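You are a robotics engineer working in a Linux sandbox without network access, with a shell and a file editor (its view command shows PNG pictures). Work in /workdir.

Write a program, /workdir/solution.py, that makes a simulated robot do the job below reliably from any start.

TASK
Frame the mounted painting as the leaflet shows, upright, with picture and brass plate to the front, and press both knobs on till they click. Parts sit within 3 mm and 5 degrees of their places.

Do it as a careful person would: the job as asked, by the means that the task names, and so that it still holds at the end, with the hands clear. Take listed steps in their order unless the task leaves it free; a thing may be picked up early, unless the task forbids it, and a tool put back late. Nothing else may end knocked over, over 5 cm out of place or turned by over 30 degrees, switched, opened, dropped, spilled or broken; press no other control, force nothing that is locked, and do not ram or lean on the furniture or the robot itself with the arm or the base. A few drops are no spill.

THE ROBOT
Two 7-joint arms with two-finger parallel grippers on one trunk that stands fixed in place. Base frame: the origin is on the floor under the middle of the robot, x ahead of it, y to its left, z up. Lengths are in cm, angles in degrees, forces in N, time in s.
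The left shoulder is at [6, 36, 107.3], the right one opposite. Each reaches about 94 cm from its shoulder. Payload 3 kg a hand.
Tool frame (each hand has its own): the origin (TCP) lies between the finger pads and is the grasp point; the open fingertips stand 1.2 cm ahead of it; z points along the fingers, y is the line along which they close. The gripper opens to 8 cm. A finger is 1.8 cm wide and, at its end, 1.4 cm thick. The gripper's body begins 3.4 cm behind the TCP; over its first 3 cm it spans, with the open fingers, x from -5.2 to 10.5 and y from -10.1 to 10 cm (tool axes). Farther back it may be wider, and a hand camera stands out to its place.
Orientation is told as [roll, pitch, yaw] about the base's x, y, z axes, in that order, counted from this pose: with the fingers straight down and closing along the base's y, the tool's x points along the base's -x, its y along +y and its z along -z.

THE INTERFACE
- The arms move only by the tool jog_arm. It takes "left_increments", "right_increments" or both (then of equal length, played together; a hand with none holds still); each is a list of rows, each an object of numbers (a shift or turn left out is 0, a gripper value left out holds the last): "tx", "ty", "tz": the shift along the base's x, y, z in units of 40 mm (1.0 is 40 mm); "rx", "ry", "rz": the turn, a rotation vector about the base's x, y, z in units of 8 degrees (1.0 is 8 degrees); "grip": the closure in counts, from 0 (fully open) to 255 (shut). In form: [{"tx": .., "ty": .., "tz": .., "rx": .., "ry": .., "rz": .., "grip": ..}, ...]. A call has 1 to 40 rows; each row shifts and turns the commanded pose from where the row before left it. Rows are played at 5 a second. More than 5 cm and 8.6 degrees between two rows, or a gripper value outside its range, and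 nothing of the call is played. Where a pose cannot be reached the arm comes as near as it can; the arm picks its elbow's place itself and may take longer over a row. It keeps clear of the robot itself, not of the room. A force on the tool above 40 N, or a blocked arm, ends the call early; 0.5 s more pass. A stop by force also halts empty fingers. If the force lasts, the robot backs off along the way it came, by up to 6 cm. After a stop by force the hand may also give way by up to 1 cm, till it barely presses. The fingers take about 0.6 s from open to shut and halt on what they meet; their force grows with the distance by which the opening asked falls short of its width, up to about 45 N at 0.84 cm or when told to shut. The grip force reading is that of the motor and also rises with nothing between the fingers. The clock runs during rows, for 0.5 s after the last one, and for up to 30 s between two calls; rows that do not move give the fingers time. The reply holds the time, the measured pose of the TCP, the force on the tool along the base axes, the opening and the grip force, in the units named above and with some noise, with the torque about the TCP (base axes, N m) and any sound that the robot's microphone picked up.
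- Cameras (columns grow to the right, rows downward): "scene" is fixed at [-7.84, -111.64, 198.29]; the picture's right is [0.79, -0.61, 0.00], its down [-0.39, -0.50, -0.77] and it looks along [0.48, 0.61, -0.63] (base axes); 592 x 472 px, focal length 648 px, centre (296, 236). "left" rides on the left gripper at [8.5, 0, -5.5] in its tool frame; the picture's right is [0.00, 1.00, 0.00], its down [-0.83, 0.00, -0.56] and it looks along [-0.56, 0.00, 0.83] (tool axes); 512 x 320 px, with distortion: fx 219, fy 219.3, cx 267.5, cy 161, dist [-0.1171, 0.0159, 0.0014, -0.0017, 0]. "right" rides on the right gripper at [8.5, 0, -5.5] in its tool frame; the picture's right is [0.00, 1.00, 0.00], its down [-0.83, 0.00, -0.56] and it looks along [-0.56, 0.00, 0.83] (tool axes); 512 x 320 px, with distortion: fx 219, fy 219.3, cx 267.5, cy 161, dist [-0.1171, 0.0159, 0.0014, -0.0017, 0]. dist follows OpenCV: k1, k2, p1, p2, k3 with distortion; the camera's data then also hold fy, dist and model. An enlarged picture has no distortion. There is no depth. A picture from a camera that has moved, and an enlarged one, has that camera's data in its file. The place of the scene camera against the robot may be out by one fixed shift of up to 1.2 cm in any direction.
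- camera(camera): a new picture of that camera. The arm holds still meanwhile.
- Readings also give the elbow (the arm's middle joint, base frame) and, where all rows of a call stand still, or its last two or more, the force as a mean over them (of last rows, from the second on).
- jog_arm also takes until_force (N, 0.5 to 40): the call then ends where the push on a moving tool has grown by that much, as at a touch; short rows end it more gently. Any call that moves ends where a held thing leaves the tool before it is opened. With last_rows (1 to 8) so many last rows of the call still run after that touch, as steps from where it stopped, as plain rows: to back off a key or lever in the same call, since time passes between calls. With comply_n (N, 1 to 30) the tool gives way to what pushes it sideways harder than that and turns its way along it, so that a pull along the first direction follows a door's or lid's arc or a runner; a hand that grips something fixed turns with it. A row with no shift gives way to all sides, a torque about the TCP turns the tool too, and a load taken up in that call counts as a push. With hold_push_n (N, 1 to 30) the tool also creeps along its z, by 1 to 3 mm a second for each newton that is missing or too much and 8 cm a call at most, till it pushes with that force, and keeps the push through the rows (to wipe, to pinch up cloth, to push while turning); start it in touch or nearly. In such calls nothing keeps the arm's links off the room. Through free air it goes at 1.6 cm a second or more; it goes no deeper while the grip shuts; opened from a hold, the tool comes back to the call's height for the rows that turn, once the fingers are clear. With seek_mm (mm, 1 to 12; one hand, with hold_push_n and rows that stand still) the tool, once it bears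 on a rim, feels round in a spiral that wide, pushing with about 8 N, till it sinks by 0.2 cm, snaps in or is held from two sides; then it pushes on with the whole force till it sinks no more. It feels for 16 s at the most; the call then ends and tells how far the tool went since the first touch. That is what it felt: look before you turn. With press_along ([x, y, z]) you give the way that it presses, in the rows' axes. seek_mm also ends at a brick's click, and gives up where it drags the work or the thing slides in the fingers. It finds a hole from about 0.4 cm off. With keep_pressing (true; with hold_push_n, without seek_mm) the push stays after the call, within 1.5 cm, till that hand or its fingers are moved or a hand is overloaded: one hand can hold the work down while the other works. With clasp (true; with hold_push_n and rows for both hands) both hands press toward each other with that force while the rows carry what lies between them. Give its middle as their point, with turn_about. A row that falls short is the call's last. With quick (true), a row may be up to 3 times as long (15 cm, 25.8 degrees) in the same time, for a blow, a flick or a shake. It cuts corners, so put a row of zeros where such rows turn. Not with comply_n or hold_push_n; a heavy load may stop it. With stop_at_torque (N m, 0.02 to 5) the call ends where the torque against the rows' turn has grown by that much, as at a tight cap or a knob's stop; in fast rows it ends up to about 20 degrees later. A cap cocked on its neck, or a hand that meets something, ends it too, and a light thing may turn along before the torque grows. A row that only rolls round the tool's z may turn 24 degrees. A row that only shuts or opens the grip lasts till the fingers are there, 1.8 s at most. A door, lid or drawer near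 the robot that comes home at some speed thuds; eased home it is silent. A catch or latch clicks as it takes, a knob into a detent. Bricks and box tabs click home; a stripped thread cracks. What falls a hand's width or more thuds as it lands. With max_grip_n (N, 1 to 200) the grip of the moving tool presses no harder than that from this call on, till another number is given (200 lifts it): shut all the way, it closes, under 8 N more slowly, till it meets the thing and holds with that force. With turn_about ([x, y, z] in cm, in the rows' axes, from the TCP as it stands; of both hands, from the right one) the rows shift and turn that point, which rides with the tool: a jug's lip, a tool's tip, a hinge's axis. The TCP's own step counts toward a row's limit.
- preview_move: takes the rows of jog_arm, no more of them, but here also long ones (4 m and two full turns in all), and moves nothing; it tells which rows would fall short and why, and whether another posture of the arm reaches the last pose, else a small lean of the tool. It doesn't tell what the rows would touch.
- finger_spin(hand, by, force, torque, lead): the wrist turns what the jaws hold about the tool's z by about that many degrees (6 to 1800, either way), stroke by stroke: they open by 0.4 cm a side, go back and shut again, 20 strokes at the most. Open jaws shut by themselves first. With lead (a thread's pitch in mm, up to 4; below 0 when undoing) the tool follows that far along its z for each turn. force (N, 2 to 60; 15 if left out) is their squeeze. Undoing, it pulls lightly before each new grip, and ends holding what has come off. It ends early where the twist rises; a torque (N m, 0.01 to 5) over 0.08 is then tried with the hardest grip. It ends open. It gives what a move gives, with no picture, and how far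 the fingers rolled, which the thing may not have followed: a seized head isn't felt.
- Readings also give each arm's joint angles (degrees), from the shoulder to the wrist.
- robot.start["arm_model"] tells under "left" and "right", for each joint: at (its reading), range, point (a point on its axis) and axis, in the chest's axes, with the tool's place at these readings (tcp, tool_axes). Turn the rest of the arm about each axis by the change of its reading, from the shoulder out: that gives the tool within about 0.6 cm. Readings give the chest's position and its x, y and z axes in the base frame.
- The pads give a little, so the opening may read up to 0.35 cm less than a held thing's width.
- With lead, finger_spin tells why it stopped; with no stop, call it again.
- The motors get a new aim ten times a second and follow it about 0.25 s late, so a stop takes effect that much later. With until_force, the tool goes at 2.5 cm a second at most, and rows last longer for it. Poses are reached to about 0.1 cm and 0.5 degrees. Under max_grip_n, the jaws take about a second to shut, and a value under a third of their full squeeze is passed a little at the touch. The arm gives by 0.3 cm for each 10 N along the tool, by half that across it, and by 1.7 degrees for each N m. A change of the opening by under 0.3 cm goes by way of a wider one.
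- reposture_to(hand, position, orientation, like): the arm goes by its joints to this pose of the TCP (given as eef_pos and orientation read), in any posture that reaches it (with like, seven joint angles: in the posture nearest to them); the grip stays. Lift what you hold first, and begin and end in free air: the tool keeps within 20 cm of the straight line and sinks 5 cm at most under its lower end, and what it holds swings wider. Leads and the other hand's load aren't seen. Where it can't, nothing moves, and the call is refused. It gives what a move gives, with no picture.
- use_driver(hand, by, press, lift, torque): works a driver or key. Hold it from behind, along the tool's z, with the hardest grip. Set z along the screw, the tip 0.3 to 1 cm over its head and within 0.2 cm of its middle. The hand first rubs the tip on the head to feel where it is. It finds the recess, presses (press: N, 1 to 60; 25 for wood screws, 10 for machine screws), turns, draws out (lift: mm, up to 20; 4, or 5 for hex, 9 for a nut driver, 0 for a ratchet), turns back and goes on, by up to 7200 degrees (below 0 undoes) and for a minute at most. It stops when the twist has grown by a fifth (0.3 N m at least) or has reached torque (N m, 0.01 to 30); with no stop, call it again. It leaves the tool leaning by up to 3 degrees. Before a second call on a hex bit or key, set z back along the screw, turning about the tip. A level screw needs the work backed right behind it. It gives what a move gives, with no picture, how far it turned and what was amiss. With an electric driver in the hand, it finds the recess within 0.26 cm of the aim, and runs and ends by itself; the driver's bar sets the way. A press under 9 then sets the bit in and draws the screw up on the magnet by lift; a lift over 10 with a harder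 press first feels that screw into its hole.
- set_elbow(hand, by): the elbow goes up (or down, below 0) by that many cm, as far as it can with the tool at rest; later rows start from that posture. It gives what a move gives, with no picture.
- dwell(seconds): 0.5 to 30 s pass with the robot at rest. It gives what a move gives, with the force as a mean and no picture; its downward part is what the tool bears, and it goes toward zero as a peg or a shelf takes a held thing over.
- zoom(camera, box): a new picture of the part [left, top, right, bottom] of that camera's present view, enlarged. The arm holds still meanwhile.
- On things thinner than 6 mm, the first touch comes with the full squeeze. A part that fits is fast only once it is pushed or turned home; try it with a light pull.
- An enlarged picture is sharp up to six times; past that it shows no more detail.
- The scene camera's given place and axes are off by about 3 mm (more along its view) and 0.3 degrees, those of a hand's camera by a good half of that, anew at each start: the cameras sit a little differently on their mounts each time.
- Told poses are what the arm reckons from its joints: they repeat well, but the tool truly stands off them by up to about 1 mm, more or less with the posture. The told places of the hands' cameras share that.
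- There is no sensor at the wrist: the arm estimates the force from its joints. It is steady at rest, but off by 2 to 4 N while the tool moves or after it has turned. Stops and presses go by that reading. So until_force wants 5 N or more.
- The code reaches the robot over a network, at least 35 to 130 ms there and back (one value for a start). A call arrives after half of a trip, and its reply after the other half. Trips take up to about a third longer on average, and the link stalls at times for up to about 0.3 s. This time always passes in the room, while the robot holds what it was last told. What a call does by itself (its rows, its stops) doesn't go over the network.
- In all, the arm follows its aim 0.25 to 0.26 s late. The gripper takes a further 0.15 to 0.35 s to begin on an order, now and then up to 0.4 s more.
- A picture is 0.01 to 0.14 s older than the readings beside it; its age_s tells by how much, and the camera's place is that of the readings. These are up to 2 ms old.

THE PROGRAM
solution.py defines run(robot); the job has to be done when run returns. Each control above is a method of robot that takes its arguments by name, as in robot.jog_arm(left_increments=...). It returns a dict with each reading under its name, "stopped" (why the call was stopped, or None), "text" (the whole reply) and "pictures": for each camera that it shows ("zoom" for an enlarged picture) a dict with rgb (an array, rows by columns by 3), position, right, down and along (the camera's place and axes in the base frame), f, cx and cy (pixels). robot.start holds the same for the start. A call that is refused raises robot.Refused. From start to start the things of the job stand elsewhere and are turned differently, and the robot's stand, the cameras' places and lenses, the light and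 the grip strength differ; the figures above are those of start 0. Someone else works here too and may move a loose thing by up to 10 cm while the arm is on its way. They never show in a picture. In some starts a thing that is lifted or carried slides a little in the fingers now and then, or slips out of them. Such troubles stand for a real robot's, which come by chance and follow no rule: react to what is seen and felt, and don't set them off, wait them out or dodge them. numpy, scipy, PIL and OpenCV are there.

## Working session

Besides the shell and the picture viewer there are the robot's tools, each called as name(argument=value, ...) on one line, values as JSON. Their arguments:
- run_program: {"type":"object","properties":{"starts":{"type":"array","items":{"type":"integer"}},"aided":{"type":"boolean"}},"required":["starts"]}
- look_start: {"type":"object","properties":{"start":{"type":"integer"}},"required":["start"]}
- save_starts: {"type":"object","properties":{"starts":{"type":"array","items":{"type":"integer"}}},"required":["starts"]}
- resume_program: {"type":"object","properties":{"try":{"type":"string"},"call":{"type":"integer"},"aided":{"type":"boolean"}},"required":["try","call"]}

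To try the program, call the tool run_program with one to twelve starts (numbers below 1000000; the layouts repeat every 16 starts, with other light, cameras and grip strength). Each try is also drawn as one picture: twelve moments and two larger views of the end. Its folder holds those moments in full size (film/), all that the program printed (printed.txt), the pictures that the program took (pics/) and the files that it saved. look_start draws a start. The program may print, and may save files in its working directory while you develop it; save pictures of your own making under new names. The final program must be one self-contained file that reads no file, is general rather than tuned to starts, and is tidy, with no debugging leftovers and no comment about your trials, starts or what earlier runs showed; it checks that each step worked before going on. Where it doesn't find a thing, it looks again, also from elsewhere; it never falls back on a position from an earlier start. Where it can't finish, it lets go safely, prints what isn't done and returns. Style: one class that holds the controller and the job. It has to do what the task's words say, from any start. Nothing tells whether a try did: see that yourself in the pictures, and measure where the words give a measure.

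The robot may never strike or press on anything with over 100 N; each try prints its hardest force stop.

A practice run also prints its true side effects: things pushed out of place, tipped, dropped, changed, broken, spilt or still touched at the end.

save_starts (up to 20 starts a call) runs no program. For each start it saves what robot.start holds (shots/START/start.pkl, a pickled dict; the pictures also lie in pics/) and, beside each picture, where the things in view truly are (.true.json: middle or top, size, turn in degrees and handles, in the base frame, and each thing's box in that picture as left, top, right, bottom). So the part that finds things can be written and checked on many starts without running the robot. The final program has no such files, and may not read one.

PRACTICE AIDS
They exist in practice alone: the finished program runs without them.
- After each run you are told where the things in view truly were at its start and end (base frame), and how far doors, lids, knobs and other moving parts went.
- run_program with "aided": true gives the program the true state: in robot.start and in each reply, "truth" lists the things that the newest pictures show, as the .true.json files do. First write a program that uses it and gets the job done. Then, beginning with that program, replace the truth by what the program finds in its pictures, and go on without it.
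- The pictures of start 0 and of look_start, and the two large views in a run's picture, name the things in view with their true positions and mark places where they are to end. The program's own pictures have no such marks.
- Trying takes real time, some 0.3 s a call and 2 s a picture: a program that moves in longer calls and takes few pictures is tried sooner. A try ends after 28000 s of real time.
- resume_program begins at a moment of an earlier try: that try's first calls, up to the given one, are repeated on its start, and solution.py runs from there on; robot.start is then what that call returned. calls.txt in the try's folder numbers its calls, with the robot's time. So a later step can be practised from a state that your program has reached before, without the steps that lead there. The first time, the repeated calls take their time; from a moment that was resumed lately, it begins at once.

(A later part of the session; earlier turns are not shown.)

```bash
cd /workdir/dev; sed -n 1,560p ctl.py
```

```text
# ---------------------------------------------------------------- grasps

def top_grasp(height, yaw, lean=0.0):
    """The tool from above in a part's axes; at yaw +-90 the fingers close along the part's x."""
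    return shift(0, 0, height) @ turn(X, lean) @ turn(Z, yaw) @ DOWN


def seating_grasps(kind):
    """Grasps with which a part can be put in its place, each with a penalty."""
    if kind == "knob":
        return [(top_grasp(1.55, yaw), 0.0) for yaw in range(0, 360, 30)]
    if kind == "rail":
        return [(top_grasp(1.5, yaw), 0.0) for yaw in (90, -90)]
    if kind == "post":
        return [(top_grasp(POST_HEIGHT - 0.8, yaw, lean), abs(lean) / 8) for yaw in (90, -90) for lean in (0, 12, -12)]
    holds = ((2.25 if kind == "mount" else 2.7, 0, 0.0), (1.9, 0, 1.5), (1.9, 12, 3.0), (1.9, -12, 3.0))
    return [(shift(0, y, 0) @ top_grasp(SHEET_HEIGHT - depth, yaw, lean), penalty + abs(y) / 4)
            for y in (0, 3, -3) for yaw in (90, -90) for depth, lean, penalty in holds]


def leaning_grasps(kind):
    """Grasps on a standing knob or a flat rail that keep the hand off what stands beside it."""
    if kind == "knob":
        return [(top_grasp(1.8, yaw) @ turn(Y, lean), 2.0) for yaw in range(0, 360, 30) for lean in (25, -25)]
    if kind == "rail":
        return [(shift(0, y, 0) @ top_grasp(1.7, yaw, lean), 1.5 + abs(y) / 4 + abs(lean) / 20)
                for y in (0, 4, -4) for yaw in (90, -90) for lean in (0, 20, -20)]
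    return []


def side_grasps(kind):
    """Grasps that leave the top of a part free for the other hand."""
    if kind == "post":
        return [(shift(0, 0, z) @ turn(Z, face) @ top_grasp(0, yaw, 90 + lean)
                 @ shift(0, 0, -abs(lean) / 75 if face % 180 else -0.45), abs(z - 8.5) / 4 + abs(lean) / 25)
                for z in (1.5, 3.5, 5.5, 7, 8.5, 10.5, 12.5) for face in (0, 90, 180, 270)
                for yaw in (90, -90) for lean in (0, 15, -15, 30, -30)]
    if kind == "rail":
        return [(shift(0, y, RAIL_HEIGHT / 2) @ turn(Y, face) @ top_grasp(0.8, yaw), 0.0)
                for y in (7.8, -7.8) for face in (90, -90) for yaw in (90, -90)]
    if kind in GROOVE_X:
        return [(shift(0, side * (SHEET_WIDTH / 2 - 1.4), 0) @ top_grasp(z, yaw, -side * lean), abs(z - 9) / 8)
                for side in (1, -1) for z in (6, 9, 12, 15) for yaw in (90, -90) for lean in (30, 45, 60, 75, 90)]
    return []


def knob_grasps(knob, yaws, ways):
    """Grasps on a knob however it rests. ways: how far off and above its middle, lean, roll and penalty."""
    return [(inverse(knob.pose) @ placed(*middle_of(knob), yaw) @ shift(off, 0, above) @ turn(Y, lean)
             @ turn(Z, roll) @ DOWN, penalty) for yaw in yaws for off, above, lean, roll, penalty in ways]


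def tumbling_grasps(knob):
    """Leaning grasps on a fallen knob, such that leaning the other way turns its head up."""
    head = knob.pose[:3, 2]
    yaws = range(0, 360, 30) if head[2] < -0.85 else [np.degrees(np.arctan2(head[1], head[0]))]
    return knob_grasps(knob, yaws, [(0.5, 0.76, 24, 180, 0), (0.55, 0.85, 48, 0, 0)])


def rescuing_grasps(knob):
    """Grasps that only serve to bring a knob from a tight place to where there is room."""
    head = knob.pose[:3, 2]
    yaws = np.degrees(np.arctan2(head[1], head[0])) + (np.arange(0, 360, 15) if abs(head[2]) > 0.85 else np.array(
        [side + off for side in range(0, 360, 90) for off in (0, 12, -12)]))
    ways = ((0, 0.5, 0, 6), (0.2, 0.7, 25, 8), (0.35, 0.7, 45, 9), (0.3, 0.6, 65, 10), (0.65, 0.65, 45, 12), (0.65, 0.6, 65, 13))
    return [(grasp, penalty + 5 * abs(grasp[2, 1])) for roll in (0, 180)
            for grasp, penalty in knob_grasps(knob, yaws, [(*way[:3], roll, way[3]) for way in ways])]


def knob_attitudes(pose, grasp):
    """Ways to tip a held knob for putting it down: best so that it stands, else so that it lies."""
    tipped = [pose @ grasp @ turn(Y, angle) @ inverse(grasp) for angle in (0, 24, -24, 48, -48, 72, -72)]
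    return sorted([pose for pose in tipped if (pose @ grasp)[2, 2] < -0.6],
                  key=lambda pose: round(-pose[2, 2] if pose[2, 2] > STANDS else abs(pose[2, 2]), 2))[:4]


def approaches(kind):
    """How the open fingers may come to a part: twist, tilt, spare opening, and the risk in that."""
    if kind in GROOVE_X:
        return [(0, tilt, 3.0 if tilt < 24 else 4.0 if tilt < 36 else 4.6, tilt / 12) for tilt in range(0, 43, 6)]
    twists, tilts = (0,) if kind == "knob" else (0, 12, -12), (0,) if kind == "rail" else (0, 10, -10)
    return [(twist, tilt, spare, abs(twist) / 8 + abs(tilt) / 4 + 0.8 * (spare < 2))
            for twist in twists for tilt in tilts for spare in (1.0, 2.0)]


def sliding_way(start, end):
    """Poses that take a sheet with its block across the table: it turns, slides face first and turns again."""
    step, spin = difference(start, end)
    swing = 0.0
    if np.linalg.norm(step) > 0.8:
        swing = (np.degrees(np.arctan2(step[1], step[0])) - yaw_of(start) - spin[2] / 2 + 90) % 180 - 90 + spin[2] / 2
    turned = start @ turn(Z, swing)
    return [start @ turn(Z, swing / 2), turned, shift(step / 2) @ turned, shift(step) @ turned, end]


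def grasp_width(kind, grasp):
    return 2.2 if kind == "knob" else 2 * float(np.abs(grasp[:3, 1]) @ SHAPES[kind].boxes[0][1])


def pinched(kind, grasp):
    """The grasp after the flat pads have squared and centred the part."""
    axis = unit(grasp[:3, 1] * [1, 1, 0]) if kind == "knob" and abs(grasp[2, 1]) < 0.9 else np.round(grasp[:3, 1])
    exact = shift(grasp[:3, 3] - axis * (axis @ (grasp[:3, 3] - SHAPES[kind].boxes[0][0][:3, 3])))
    exact[:3, :3] = Rotation.align_vectors([axis], [grasp[:3, 1]])[0].as_matrix() @ grasp[:3, :3]
    return squared(exact)


def leaving_room(kind, grasps, others):
    """Those of the grasps beside which a second hand can take the part with one of the others."""
    def hand(grasp):
        return moved(grasp, PALM + finger_boxes(grasp_width(kind, grasp) + 2.5))

    if not others:
        return []
    second = np.array([stacked(hand(other))[0] for other, _ in others])
    halves = stacked(hand(others[0][0]))[1]
    return [(grasp, penalty) for grasp, penalty in grasps if clearance(second, halves, hand(grasp)).max() > 2.0]


REST = {hand: placed(46, 40 * SIDE[hand], 120) @ DOWN for hand in HANDS}
JOINT_LEVER = np.radians([75, 75, 45, 55, 25, 35, 15])
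ON_TABLE = np.array([0.5, 0.5, 0, 0, 0, 4])
FALLEN = np.array([0.5, 0.5, 0.05, 5, 5, 15])
PROPPED = np.array([0.5, 0.5, 0.5, 5, 5, 4])
IN_SLOT = np.array([0.5, 0.5, 0, 0, 1, 4])
BETWEEN_PADS = np.array([0.5, 0.01, 0.5, 0.03, 4, 0.03])
IN_SOCKET = np.array([0.03, 0.03, 0, 2, 0.2, 1.5])
MOVABLE = ("post", "rail", "knob", *GROOVE_X)
STANDING = np.array([0.2, 0.2, 0.05, 0.1, 0.1, 1])
SEATED = np.array([0.03, 0.03, 0.5, 0.1, 0.1, 0.1])
PUSH = {"post": 22, "rail": 14, "knob": 32}
STANDS = 0.88
ARM_SLACK = 0.12


class Framer:
    """Controls the robot and does the job. A step that goes wrong raises RuntimeError."""

    def __init__(self, robot):
        self.robot, self.reading = robot, robot.start
        self.chain = {hand: arm_chain(robot.start, hand) for hand in HANDS}
        self.lens = {hand: robot.start["pictures"][hand] for hand in HANDS}
        self.mount = {hand: camera_mount(robot.start, hand) for hand in HANDS}
        self.table_low, self.table_high = np.array([54.0, -95, 70]), np.array([125.0, 43, 75])
        self.table_tint = {}
        self.parts, self.unknown, self.site = [], [], None
        self.bound = {}
        self.random = np.random.default_rng(0)
        self.clicked, self.variety, self.trouble, self.faults = False, 0.0, None, []

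    # ------------------------------------------------------------ state

    def send(self, control, **arguments):
        reply = getattr(self.robot, control)(**arguments)
        if "left_eef_pos" in reply:
            self.reading = reply
            self.clicked |= bool(re.search("heard:.*(snap|click)", reply["text"]))
            for part in self.parts:
                if part.holder:
                    part.pose = self.tool(part.holder) @ part.in_hand
        return reply

    def tool(self, hand):
        return tool_pose(self.reading[f"{hand}_eef_pos"], self.reading[f"{hand}_orientation"])

    def angles(self, hand):
        return np.array(self.reading[f"{hand}_joint angles"])

    def opening(self, hand):
        return self.reading[f"{hand}_grip_width"]

    def load(self, hand):
        return next((part for part in self.parts if part.holder == hand), None)

    def held(self):
        return [part for part in self.parts if part.holder]

    def all_of(self, *kinds):
        return [part for part in self.parts if part.kind in kinds]

    def but(self, group):
        return [part for part in self.parts if not any(part is member for member in group)]

    @property
    def plinth(self):
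        return self.all_of("plinth")[0]

    @property
    def frame(self):
        return [self.plinth] + [part for part in self.parts if part.seat is not None]

    def hand_boxes(self, hand, opening=None, loaded=True):
        """The boxes of a hand, and of what it holds, in the tool's axes."""
        boxes = PALM + finger_boxes(self.opening(hand) if opening is None else opening)
        part = self.load(hand)
        return boxes + moved(part.in_hand, SHAPES[part.kind].boxes) if part and loaded else boxes

    def whole_arm(self, hand, angles=None, opening=None):
        angles = self.angles(hand) if angles is None else angles
        poses, halves = arm_boxes(self.chain[hand], angles, self.hand_boxes(hand, opening, loaded=False))
        return list(zip(poses[0], halves))

    def obstacles(self, hand, ignore=(), other_arm=True):
        parts = [part for part in self.but(ignore) if part.holder != hand]
        fixed = [box(self.table_low, self.table_high), SHOULDER[OTHER[hand]]] + TRUNK + self.unknown
        return fixed + boxes_of(parts) + (self.whole_arm(OTHER[hand]) if other_arm else [])

    def check_loads(self):
        for hand in HANDS:
            part = self.load(hand)
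            if part and self.opening(hand) < 0.2 * part.width:
                part.holder, self.parts = None, self.but([part])
                self.set_opening(hand, 2)
                raise RuntimeError(f"the {part.kind} slipped out of the {hand} hand")

    # ------------------------------------------------------------ planning

    def plans(self, hand, routes, carried, obstacles, penalty=0.0, margin=0.15, most=120):
        """Some of the routes (lists of tool poses) that the arm can follow freely, the cheapest first."""
        routes = np.array(routes)
        if not len(routes):
            return []
        penalty = self.random.uniform(0, self.variety, len(routes)) + penalty
        flange = routes[:, :, :3, 3] - FLANGE * routes[:, :, :3, 2] - self.chain[hand].points[0]
        along = (flange * routes[:, :, :3, 2]).sum(-1)
        across = np.sqrt(np.maximum((flange ** 2).sum(-1) - along ** 2, 0))
        index = np.nonzero(np.hypot(along, across - WRIST_OFFSET).max(1) < ARM_LENGTH)[0]
        index = index[np.argsort(penalty[index], kind="stable")]
        free = []
        for first in range(0, len(index), most):
            batch = index[first:first + most]
            room = box_clearance(routes[batch].reshape(-1, 4, 4), carried, obstacles)
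            free += list(batch[room.reshape(len(batch), -1).min(1) > margin])
            if len(free) >= most or free and first + most >= len(index):
                found, free = self.follow(hand, routes, free, carried, obstacles, penalty, margin), []
                if found:
                    return found
        return []

    def follow(self, hand, routes, index, carried, obstacles, penalty, margin):
        """Works out the arm's postures along the chosen routes, and keeps those in which it is free."""
        chain = self.chain[hand]
        seeds = [self.angles(hand)] + [np.r_[EASY_POSTURE[:6], roll] for roll in (-140, -45, 50)]
        angles, index, steps = np.tile(seeds, (len(index), 1)), np.repeat(index, len(seeds)), []
        for k in range(routes.shape[1]):
            angles, reached = solve_postures(chain, routes[index, k], angles, *((12, 0.0) if k else ()))
            index, angles, steps = index[reached], angles[reached], [s[reached] for s in steps + [angles]]
            if not len(index):
                return []
        steps = np.stack(steps, 1)
        poses, halves = arm_boxes(chain, steps.reshape(-1, 7), carried)
        links = len(chain.links)
        room = np.minimum(clearance(poses[:, :links], halves[:links], obstacles) - 0.5,
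                          clearance(poses[:, links:links + len(PALM)], halves[links:links + len(PALM)], obstacles))
        room = room.reshape(len(index), -1).min(1)
        travel = np.abs(steps[:, -1] - self.angles(hand)).max(1) / 300
        cost = penalty[index] + posture_cost(chain, steps).max(1) + 1.2 * np.maximum(1.5 - room, 0) + travel
        found = {}
        for i in np.argsort(cost):
            if room[i] > margin:
                found.setdefault(index[i], SimpleNamespace(hand=hand, index=index[i], route=routes[index[i]],
                                                           angles=steps[i], cost=cost[i]))
        return list(found.values())

    def joint_path(self, hand, goal, berth):
        """Postures up to the goal, joined by free straight lines that keep a berth from the other arm; or None."""
        chain, start = self.chain[hand], self.angles(hand)
        carried, obstacles, part = self.hand_boxes(hand), self.obstacles(hand, other_arm=False), self.load(hand)
        other_arm, wanted = self.whole_arm(OTHER[hand]), np.array([1.8, berth])

        def room(angles):
            poses, halves = arm_boxes(chain, angles, carried)
            least = clearance(poses, halves, obstacles, 3.0)
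            if part:
                least = np.minimum(least, poses[:, -len(SHAPES[part.kind].boxes), 0, 3] - self.table_low[0])
            return np.c_[least, clearance(poses, halves, other_arm, berth + 1)]

        ends = np.minimum(room(np.array([start, goal])), wanted + 0.2) - 0.15

        def advance(a, b):
            """How far the arm gets on the straight line from posture a to b, and whether it arrives."""
            line = np.linspace(a, b, int(np.abs(b - a) @ JOINT_LEVER / 2.5) + 2)
            need = np.minimum(*(least + np.outer(np.abs(line - end) @ JOINT_LEVER, (0.04, 0.012 * berth))
                                for least, end in zip(ends, (start, goal))))
            blocked = np.nonzero((room(line) < np.minimum(need, wanted)).any(1))[0]
            return (line[max(blocked[0] - 2, 0)], False) if len(blocked) else (b, True)

        def grow(tree, target):
            branch = min(tree, key=lambda branch: np.linalg.norm((branch[-1] - target) * JOINT_LEVER))
            reached, arrived = advance(branch[-1], target)
            tree.append(branch + [reached])
            return arrived
< truncated lines 295-309 >
...= raised[0, a] * share + raised[1, b] * (1 - share)
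                target += self.random.normal(0, [7, 7, 7, 7, 14, 14, 20]) * (1 + k / 150)
            grow(trees[this], np.clip(target, chain.limits[:, 0] + 9, chain.limits[:, 1] - 9))
            if grow(trees[1 - this], trees[this][-1][-1]):
                corners, path = trees[0][-1] + trees[1][-1][-2::-1], [start]
                while len(corners) > 1:
                    corners = corners[next((i for i in range(len(corners) - 1, 1, -1) if advance(corners[0], corners[i])[1]), 1):]
                    path.append(corners[0])
                return path[1:]
        return None

    # ------------------------------------------------------------ moving

    def travel(self, hand, goal):
        """Brings an arm through free air into a posture, by another way if the robot halts it on the first."""
        for berth in (6, 10, 2):
            path = self.joint_path(hand, goal, berth) if np.abs(goal - self.angles(hand)).max() > 1 else []
            if path is not None and all(self.swing(hand, a, b) for a, b in zip([self.angles(hand)] + path, path)):
                return
        raise RuntimeError(f"the {hand} arm finds no free way")

    def swing(self, hand, start, end):
        """Moves an arm along a straight line of postures, and tells whether it got to the end."""
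        chain = self.chain[hand]
        pieces = int((np.abs(end - start) / [40, 30, 40, 40, 60, 50, 90]).max()) + 1
        for angles in np.linspace(start, end, pieces + 1)[1:]:
            way = forward(chain, np.linspace(self.angles(hand), angles, 5)[1:])[:, 6] @ chain.tool
            turns = Rotation.from_matrix((way[-1] @ inverse(DOWN))[:3, :3]).as_euler("xyz", degrees=True)
            try:
                reply = self.send("reposture_to", hand=hand, position=way[-1][:3, 3].tolist(),
                                  orientation=turns.tolist(), like=angles.tolist())
            except self.robot.Refused:
                reply = self.glide(hand, *way)
            self.check_loads()
            if reply["stopped"]:
                raise RuntimeError(f"the {hand} arm was stopped on its way")
            if distance(self.tool(hand), way[-1])[0] > 1.0:
                return False
        return True

    def glide(self, hand, *poses, step=2.0, hold=0, **options):
        """Moves the tool along straight lines through the poses."""
        rows, here = [], self.tool(hand)
        for pose in poses:
            offset, spin = difference(here, pose)
            count = int(max(np.linalg.norm(offset) / step, np.linalg.norm(spin) / min(3 * step, 7))) + 1
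            values = np.r_[offset / 4, spin / 8] / count
            rows += [dict(zip(("tx", "ty", "tz", "rx", "ry", "rz"), values.tolist()))] * count
            here = pose
        rows += [{"tx": 0.0}] * hold
        for first in range(0, len(rows), 40):
            reply = self.send("jog_arm", **{f"{hand}_increments": rows[first:first + 40]}, **options)
            if reply["stopped"]:
                break
        self.check_loads()
        return reply

    def nudge(self, hand, offset, **options):
        return self.glide(hand, shift(np.array(offset, float)) @ self.tool(hand), **options)

    def set_opening(self, hand, width):
        if width == 0 or abs(width - self.opening(hand)) > 0.3:
            self.send("jog_arm", **{f"{hand}_increments": [{"grip": int(round(255 * (1 - min(width, 8) / 8)))}]})

    def settle(self, hand, goal, tip, tolerance=0.03):
        """Moves the tool to the goal and, sinking a little, works off the joints' play at a point in its axes."""
        self.glide(hand, goal, step=1.0, hold=1)
        if distance(self.tool(hand), goal)[1] > 0.45:
            self.glide(hand, goal, hold=1)
        for k in range(7):
            miss = (apply(goal, tip) - apply(self.tool(hand), tip)) * [1, 1, 0]
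            if k and np.abs(miss).max() < tolerance:
                break
            self.nudge(hand, 0.7 * miss - (0.04 if k else 0.15) * Z, hold=1)

    def rest(self, hand):
        if self.load(hand) is None and distance(self.tool(hand), REST[hand])[0] > 2:
            self.travel(hand, solve_postures(self.chain[hand], REST[hand][None], [np.r_[EASY_POSTURE[:6], 0]])[0][0])

    # ------------------------------------------------------------ looking

    def look_at(self, hand, points, toward, reach, spread=20.0, subject=(), extra=()):
        """Brings a hand's camera where it sees the points from about the given direction."""
        centre, toward = points.mean(0), unit(np.array(toward, float))
        across = unit(np.cross(toward, X if abs(toward[0]) < 0.7 else Z))
        blocking = boxes_of([p for p in self.but(subject) if p.kind != "pane"]) + self.whole_arm(OTHER[hand])
        poses, penalty = [], []
        for off, around in [(0, 0)] + list(itertools.product((spread / 2, spread), range(0, 360, 60))):
            way = apply(turn(toward, around) @ turn(across, off), toward)
            for scale in (1.0, 1.25):
                eye = shift(centre + way * reach * scale)
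                sideways = unit(np.cross(way, np.cross(across, way)))
                eye[:3, :3] = np.c_[sideways, np.cross(-way, sideways), -way]
                unseen = hidden(eye[:3, 3], points, blocking).mean()
                for roll in range(0, 360, 30):
                    camera = eye @ turn(Z, roll) @ turn(X, -11)
                    local = apply(inverse(camera), points)
                    spot = local[:, :2] / np.maximum(local[:, 2:], 0.1)
                    outside = ((np.abs(spot[:, 0]) > 1.1) | (spot[:, 1] < -0.72) | (spot[:, 1] > 0.25)).mean()
                    poses.append(camera @ inverse(self.mount[hand]))
                    penalty.append(off / spread + 3 * (scale - 1) + 6 * unseen + 4 * outside + self.random.uniform(0, 0.3))
        found = self.plans(hand, np.array(poses)[:, None], self.hand_boxes(hand, 8), self.obstacles(hand) + list(extra),
                           penalty, margin=2.0, most=150)
        if not found:
            if spread > 50:
                raise RuntimeError(f"the {hand} camera finds no place to look from")
            return self.look_at(hand, points, toward, 1.1 * reach, spread + 16, subject, extra)
        postures = [plan.angles[0] for plan in found]
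        gap = clearance(*arm_boxes(self.chain[hand], postures, self.hand_boxes(hand)), self.whole_arm(OTHER[hand]), 10.0)
        self.travel(hand, postures[np.argmin([plan.cost for plan in found] - 0.35 * gap)])
        self.set_opening(hand, 8)

    def photo(self, hand, points=None, border=1.0):
        """An enlarged picture of the points, or of all that the hand's camera sees."""
        lens = self.lens[hand]
        size = np.array(lens["rgb"].shape[1::-1], float)
        low, high = np.zeros(2), size
        if points is not None:
            local = apply(inverse(self.tool(hand) @ self.mount[hand]), points)
            local[:, 2] = np.maximum(local[:, 2], 0.6 * np.linalg.norm(local[:, :2], axis=1))
            matrix = np.array([[lens["f"], 0, lens["cx"]], [0, lens["f"], lens["cy"]], [0, 0, 1]])
            pixels = cv2.projectPoints(local, np.zeros(3), np.zeros(3), matrix, np.array(lens["dist"], float))[0][:, 0]
            pad = border * lens["f"] / local[:, 2:]
            low, high = np.clip((pixels - pad).min(0), 0, size), np.clip((pixels + pad).max(0), 0, size)
            half = np.maximum((high - low) / 2, size / 12)
            middle = np.clip((low + high) / 2, half, size - half)
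            low, high = middle - half, middle + half
        reply = self.send("zoom", camera=hand, box=np.r_[low, high].round().astype(int).tolist())
        robot = moved(self.tool(hand), finger_boxes(self.opening(hand)) + PALM[:2]) + self.whole_arm(OTHER[hand])
        return make_view(hand, reply["pictures"]["zoom"], self.tool(hand) @ self.mount[hand], robot)

    def measure(self, views, bodies, view_slack=0.0, **options):
        return fit(views, bodies, self.but([part for body in bodies for part in body[0]]), view_slack, **options)

    def group_of(self, part):
        """The parts that stand or lie together with this one."""
        if part.kind == "plinth":
            return [part] + [other for other in self.parts if other.seat is not None]
        return [part] + ([part.block] if part.block else [])

    def body(self, part):
        """A part on the table as a body for fitting."""
        if part.block:
            return self.group_of(part), part.pose, IN_SLOT
        fallen = part.kind == "knob" and part.pose[2, 2] < 0.9
        return self.group_of(part), shift(middle_of(part)), FALLEN if fallen else PROPPED if is_propped(part) else ON_TABLE

    def misfit(self, group, views):
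        """The area by which the outline of a group on the table differs from what the pictures show."""
        middle, half = boxes_of([group[0].block or group[0]])[0]
        reach = np.linalg.norm(half) + 2
        spots = lattice(shift(*middle[:2, 3], self.table_high[2]), (reach, reach, 0), 0.4).reshape(-1, 3)
        outside = (np.abs(apply(inverse(middle), spots + 0.6 * Z)) - half).max(1)
        on_table = ((spots[:, :2] > self.table_low[:2] + 2.2) & (spots[:, :2] < self.table_high[:2] - 2.2)).all(1)
        inner, around = spots[outside < -0.35] + 0.6 * Z, spots[(outside < 1.6) & on_table]
        if not len(inner) or not len(around):
            return 0.0
        wrong = []
        for view in views:
            bare = self.mask(view)
            missing, inside = look_up(view, bare, inner)
            if inside.mean() > 0.3:
                inside &= ~hidden(view.pose[:3, 3], inner, boxes_of(self.all_of(*GROOVE_X)), 0.15)
                clear, shown = look_up(view, bare, around)
                shown &= ~hidden(view.pose[:3, 3], around, boxes_of(self.but(group) + group) + view.robot, 0.45)
                wrong.append(0.16 * (missing[inside].sum() + (1 - clear[shown]).sum()))
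        return float(np.median(wrong)) if wrong else 99.0

    def match(self, part, views, reach=1.5, swing=9):
        """Fits a part on the table to the pictures; returns how well it fits, from 0 to 1."""
        group, spot = self.group_of(part), shift(middle_of(part))
        motions = plane_motions(spot, reach, 0.25, swing, 1.5)
        move_group(group, likely_motions(views, group, self.but(group), motions, 0.15)[0])
        share, count = self.measure([copy.copy(view) for view in views], [self.body(part)], ARM_SLACK * (len(views) > 1))[0]
        return share * min(1, count / 20) / (1 + (self.misfit(group, views) / 1.5) ** 2)

    def match_propped(self, bar, views):
        """Like match, for a post or the rail that may lie with one end, or both, on something else."""
        flat, along, trials = bar.pose, unit(length_of(bar) * [1, 1, 0]), []
        foot = np.r_[middle_of(bar)[:2], self.table_high[2]]
        lifts = [about(foot - 9 * end * along, turn(np.cross(end * along, Z), pitch))
                 for end in (1, -1) for pitch in (5, 11, 18, 26)]
        for lift in lifts + [shift(0, 0, PLINTH_HEIGHT)]:
            bar.pose = lift @ flat
            trials.append((self.match(bar, views, 2.0, 6), bar.pose))
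        bar.pose = max(trials, key=lambda trial: trial[0])[1]
        return self.match(bar, views, 0.5, 1.5)

    def ground(self, points):
        """The points moved up or down onto the table, or onto the flat part that lies there."""
        points = np.array(points)
        points[..., 2] = self.table_high[2]
        for part in self.all_of("plinth", "block", "rail"):
            if part.holder is None and not is_propped(part):
                middle, half = boxes_of([part])[0]
                over = (np.abs(apply(inverse(middle), points * [1, 1, 0] + middle[2, 3] * Z)) < half).all(-1)
                points[..., 2] = np.maximum(points[..., 2], over * (middle[2, 3] + np.abs(middle[2, :3]) @ half))
        return points

    def match_knob(self, knob, views, reach):
        """Like match, for a knob that may stand, lie on its side or rest on its head."""
        spot, trials = shift(self.ground(middle_of(knob))), []
        for (rest, _), step in zip(resting_poses("knob"), (360, 30, 40, 90)):
            for yaw in range(0, 360, step):
                knob.pose = spot @ turn(Z, yaw) @ rest
                move_group([knob], likely_motions(views, [knob], self.but([knob]), plane_motions(spot, reach, 0.2, 0, 1), 0.15)[0])
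                share, count = self.measure(views, [self.body(knob)])[0]
                quality = share * min(1, count / 15) / (1 + self.misfit([knob], views) ** 2)
                quality *= min(1, 2 * self.colour_share(views, "brass", lattice(shift(middle_of(knob)), [0.4] * 3, 0.2)))
                trials.append((quality * (1.07 if rest[2, 2] > 0.5 else 1), knob.pose))
                if quality > 0.9 and rest[2, 2] > 0.5:
                    return quality
        quality, knob.pose = max(trials, key=lambda trial: trial[0])
        return quality

    def refind(self, part, views, reach=1.5):
        """Updates where a part on the table is; raises if the pictures don't show it near there."""
        before = part.pose
        if (self.match_knob if part.kind == "knob" else self.match)(part, views, reach) < 0.4:
            move_group(self.group_of(part), before @ inverse(part.pose))
            part.examined = False
            raise RuntimeError(f"the {part.kind} is not where it was")

    def examine(self, part):
        """Looks closely from two sides at a newly found part, to tell on which of its sides it rests."""
        hand, points = "left" if middle_of(part)[1] > -6 else "right", corners_of(boxes_of([part]))
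        self.rest(OTHER[hand])
        views = []
        for side in (1, -1):
            self.look_at(hand, points, (-0.4, 0.6 * side, 1), 19 if part.kind == "knob" else 26, 16, [part])
            views.append(self.photo(hand, points, 3.0))
        if part.kind in BARS:
            self.match_sides(part, views)
        self.refind(part, views)
        part.examined = True

    def match_sides(self, bar, views):
        """Tries a post or the rail on each of its sides and either way round, and keeps what fits best."""
        along, trials = length_of(bar), [(self.match(bar, views) - 0.1, bar.pose)]
        heading = np.degrees(np.arctan2(along[1], along[0])) + 90 * (bar.kind == "rail")
        spot = placed(*middle_of(bar)[:2], self.table_high[2], heading)
        for match in (self.match, self.match_propped):
            for rest, _ in resting_poses(bar.kind):
                bar.pose = spot @ rest
                trials.append((match(bar, views) - 0.1 * is_propped(bar), bar.pose))
            quality, bar.pose = max(trials, key=lambda trial: trial[0])
            if quality > 0.8:
                break

    def still_there(self, part, hand):
        """Whether a hand's camera, from where it is, shows a part's edges where they should be."""
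        group, before = self.group_of(part), part.pose
```

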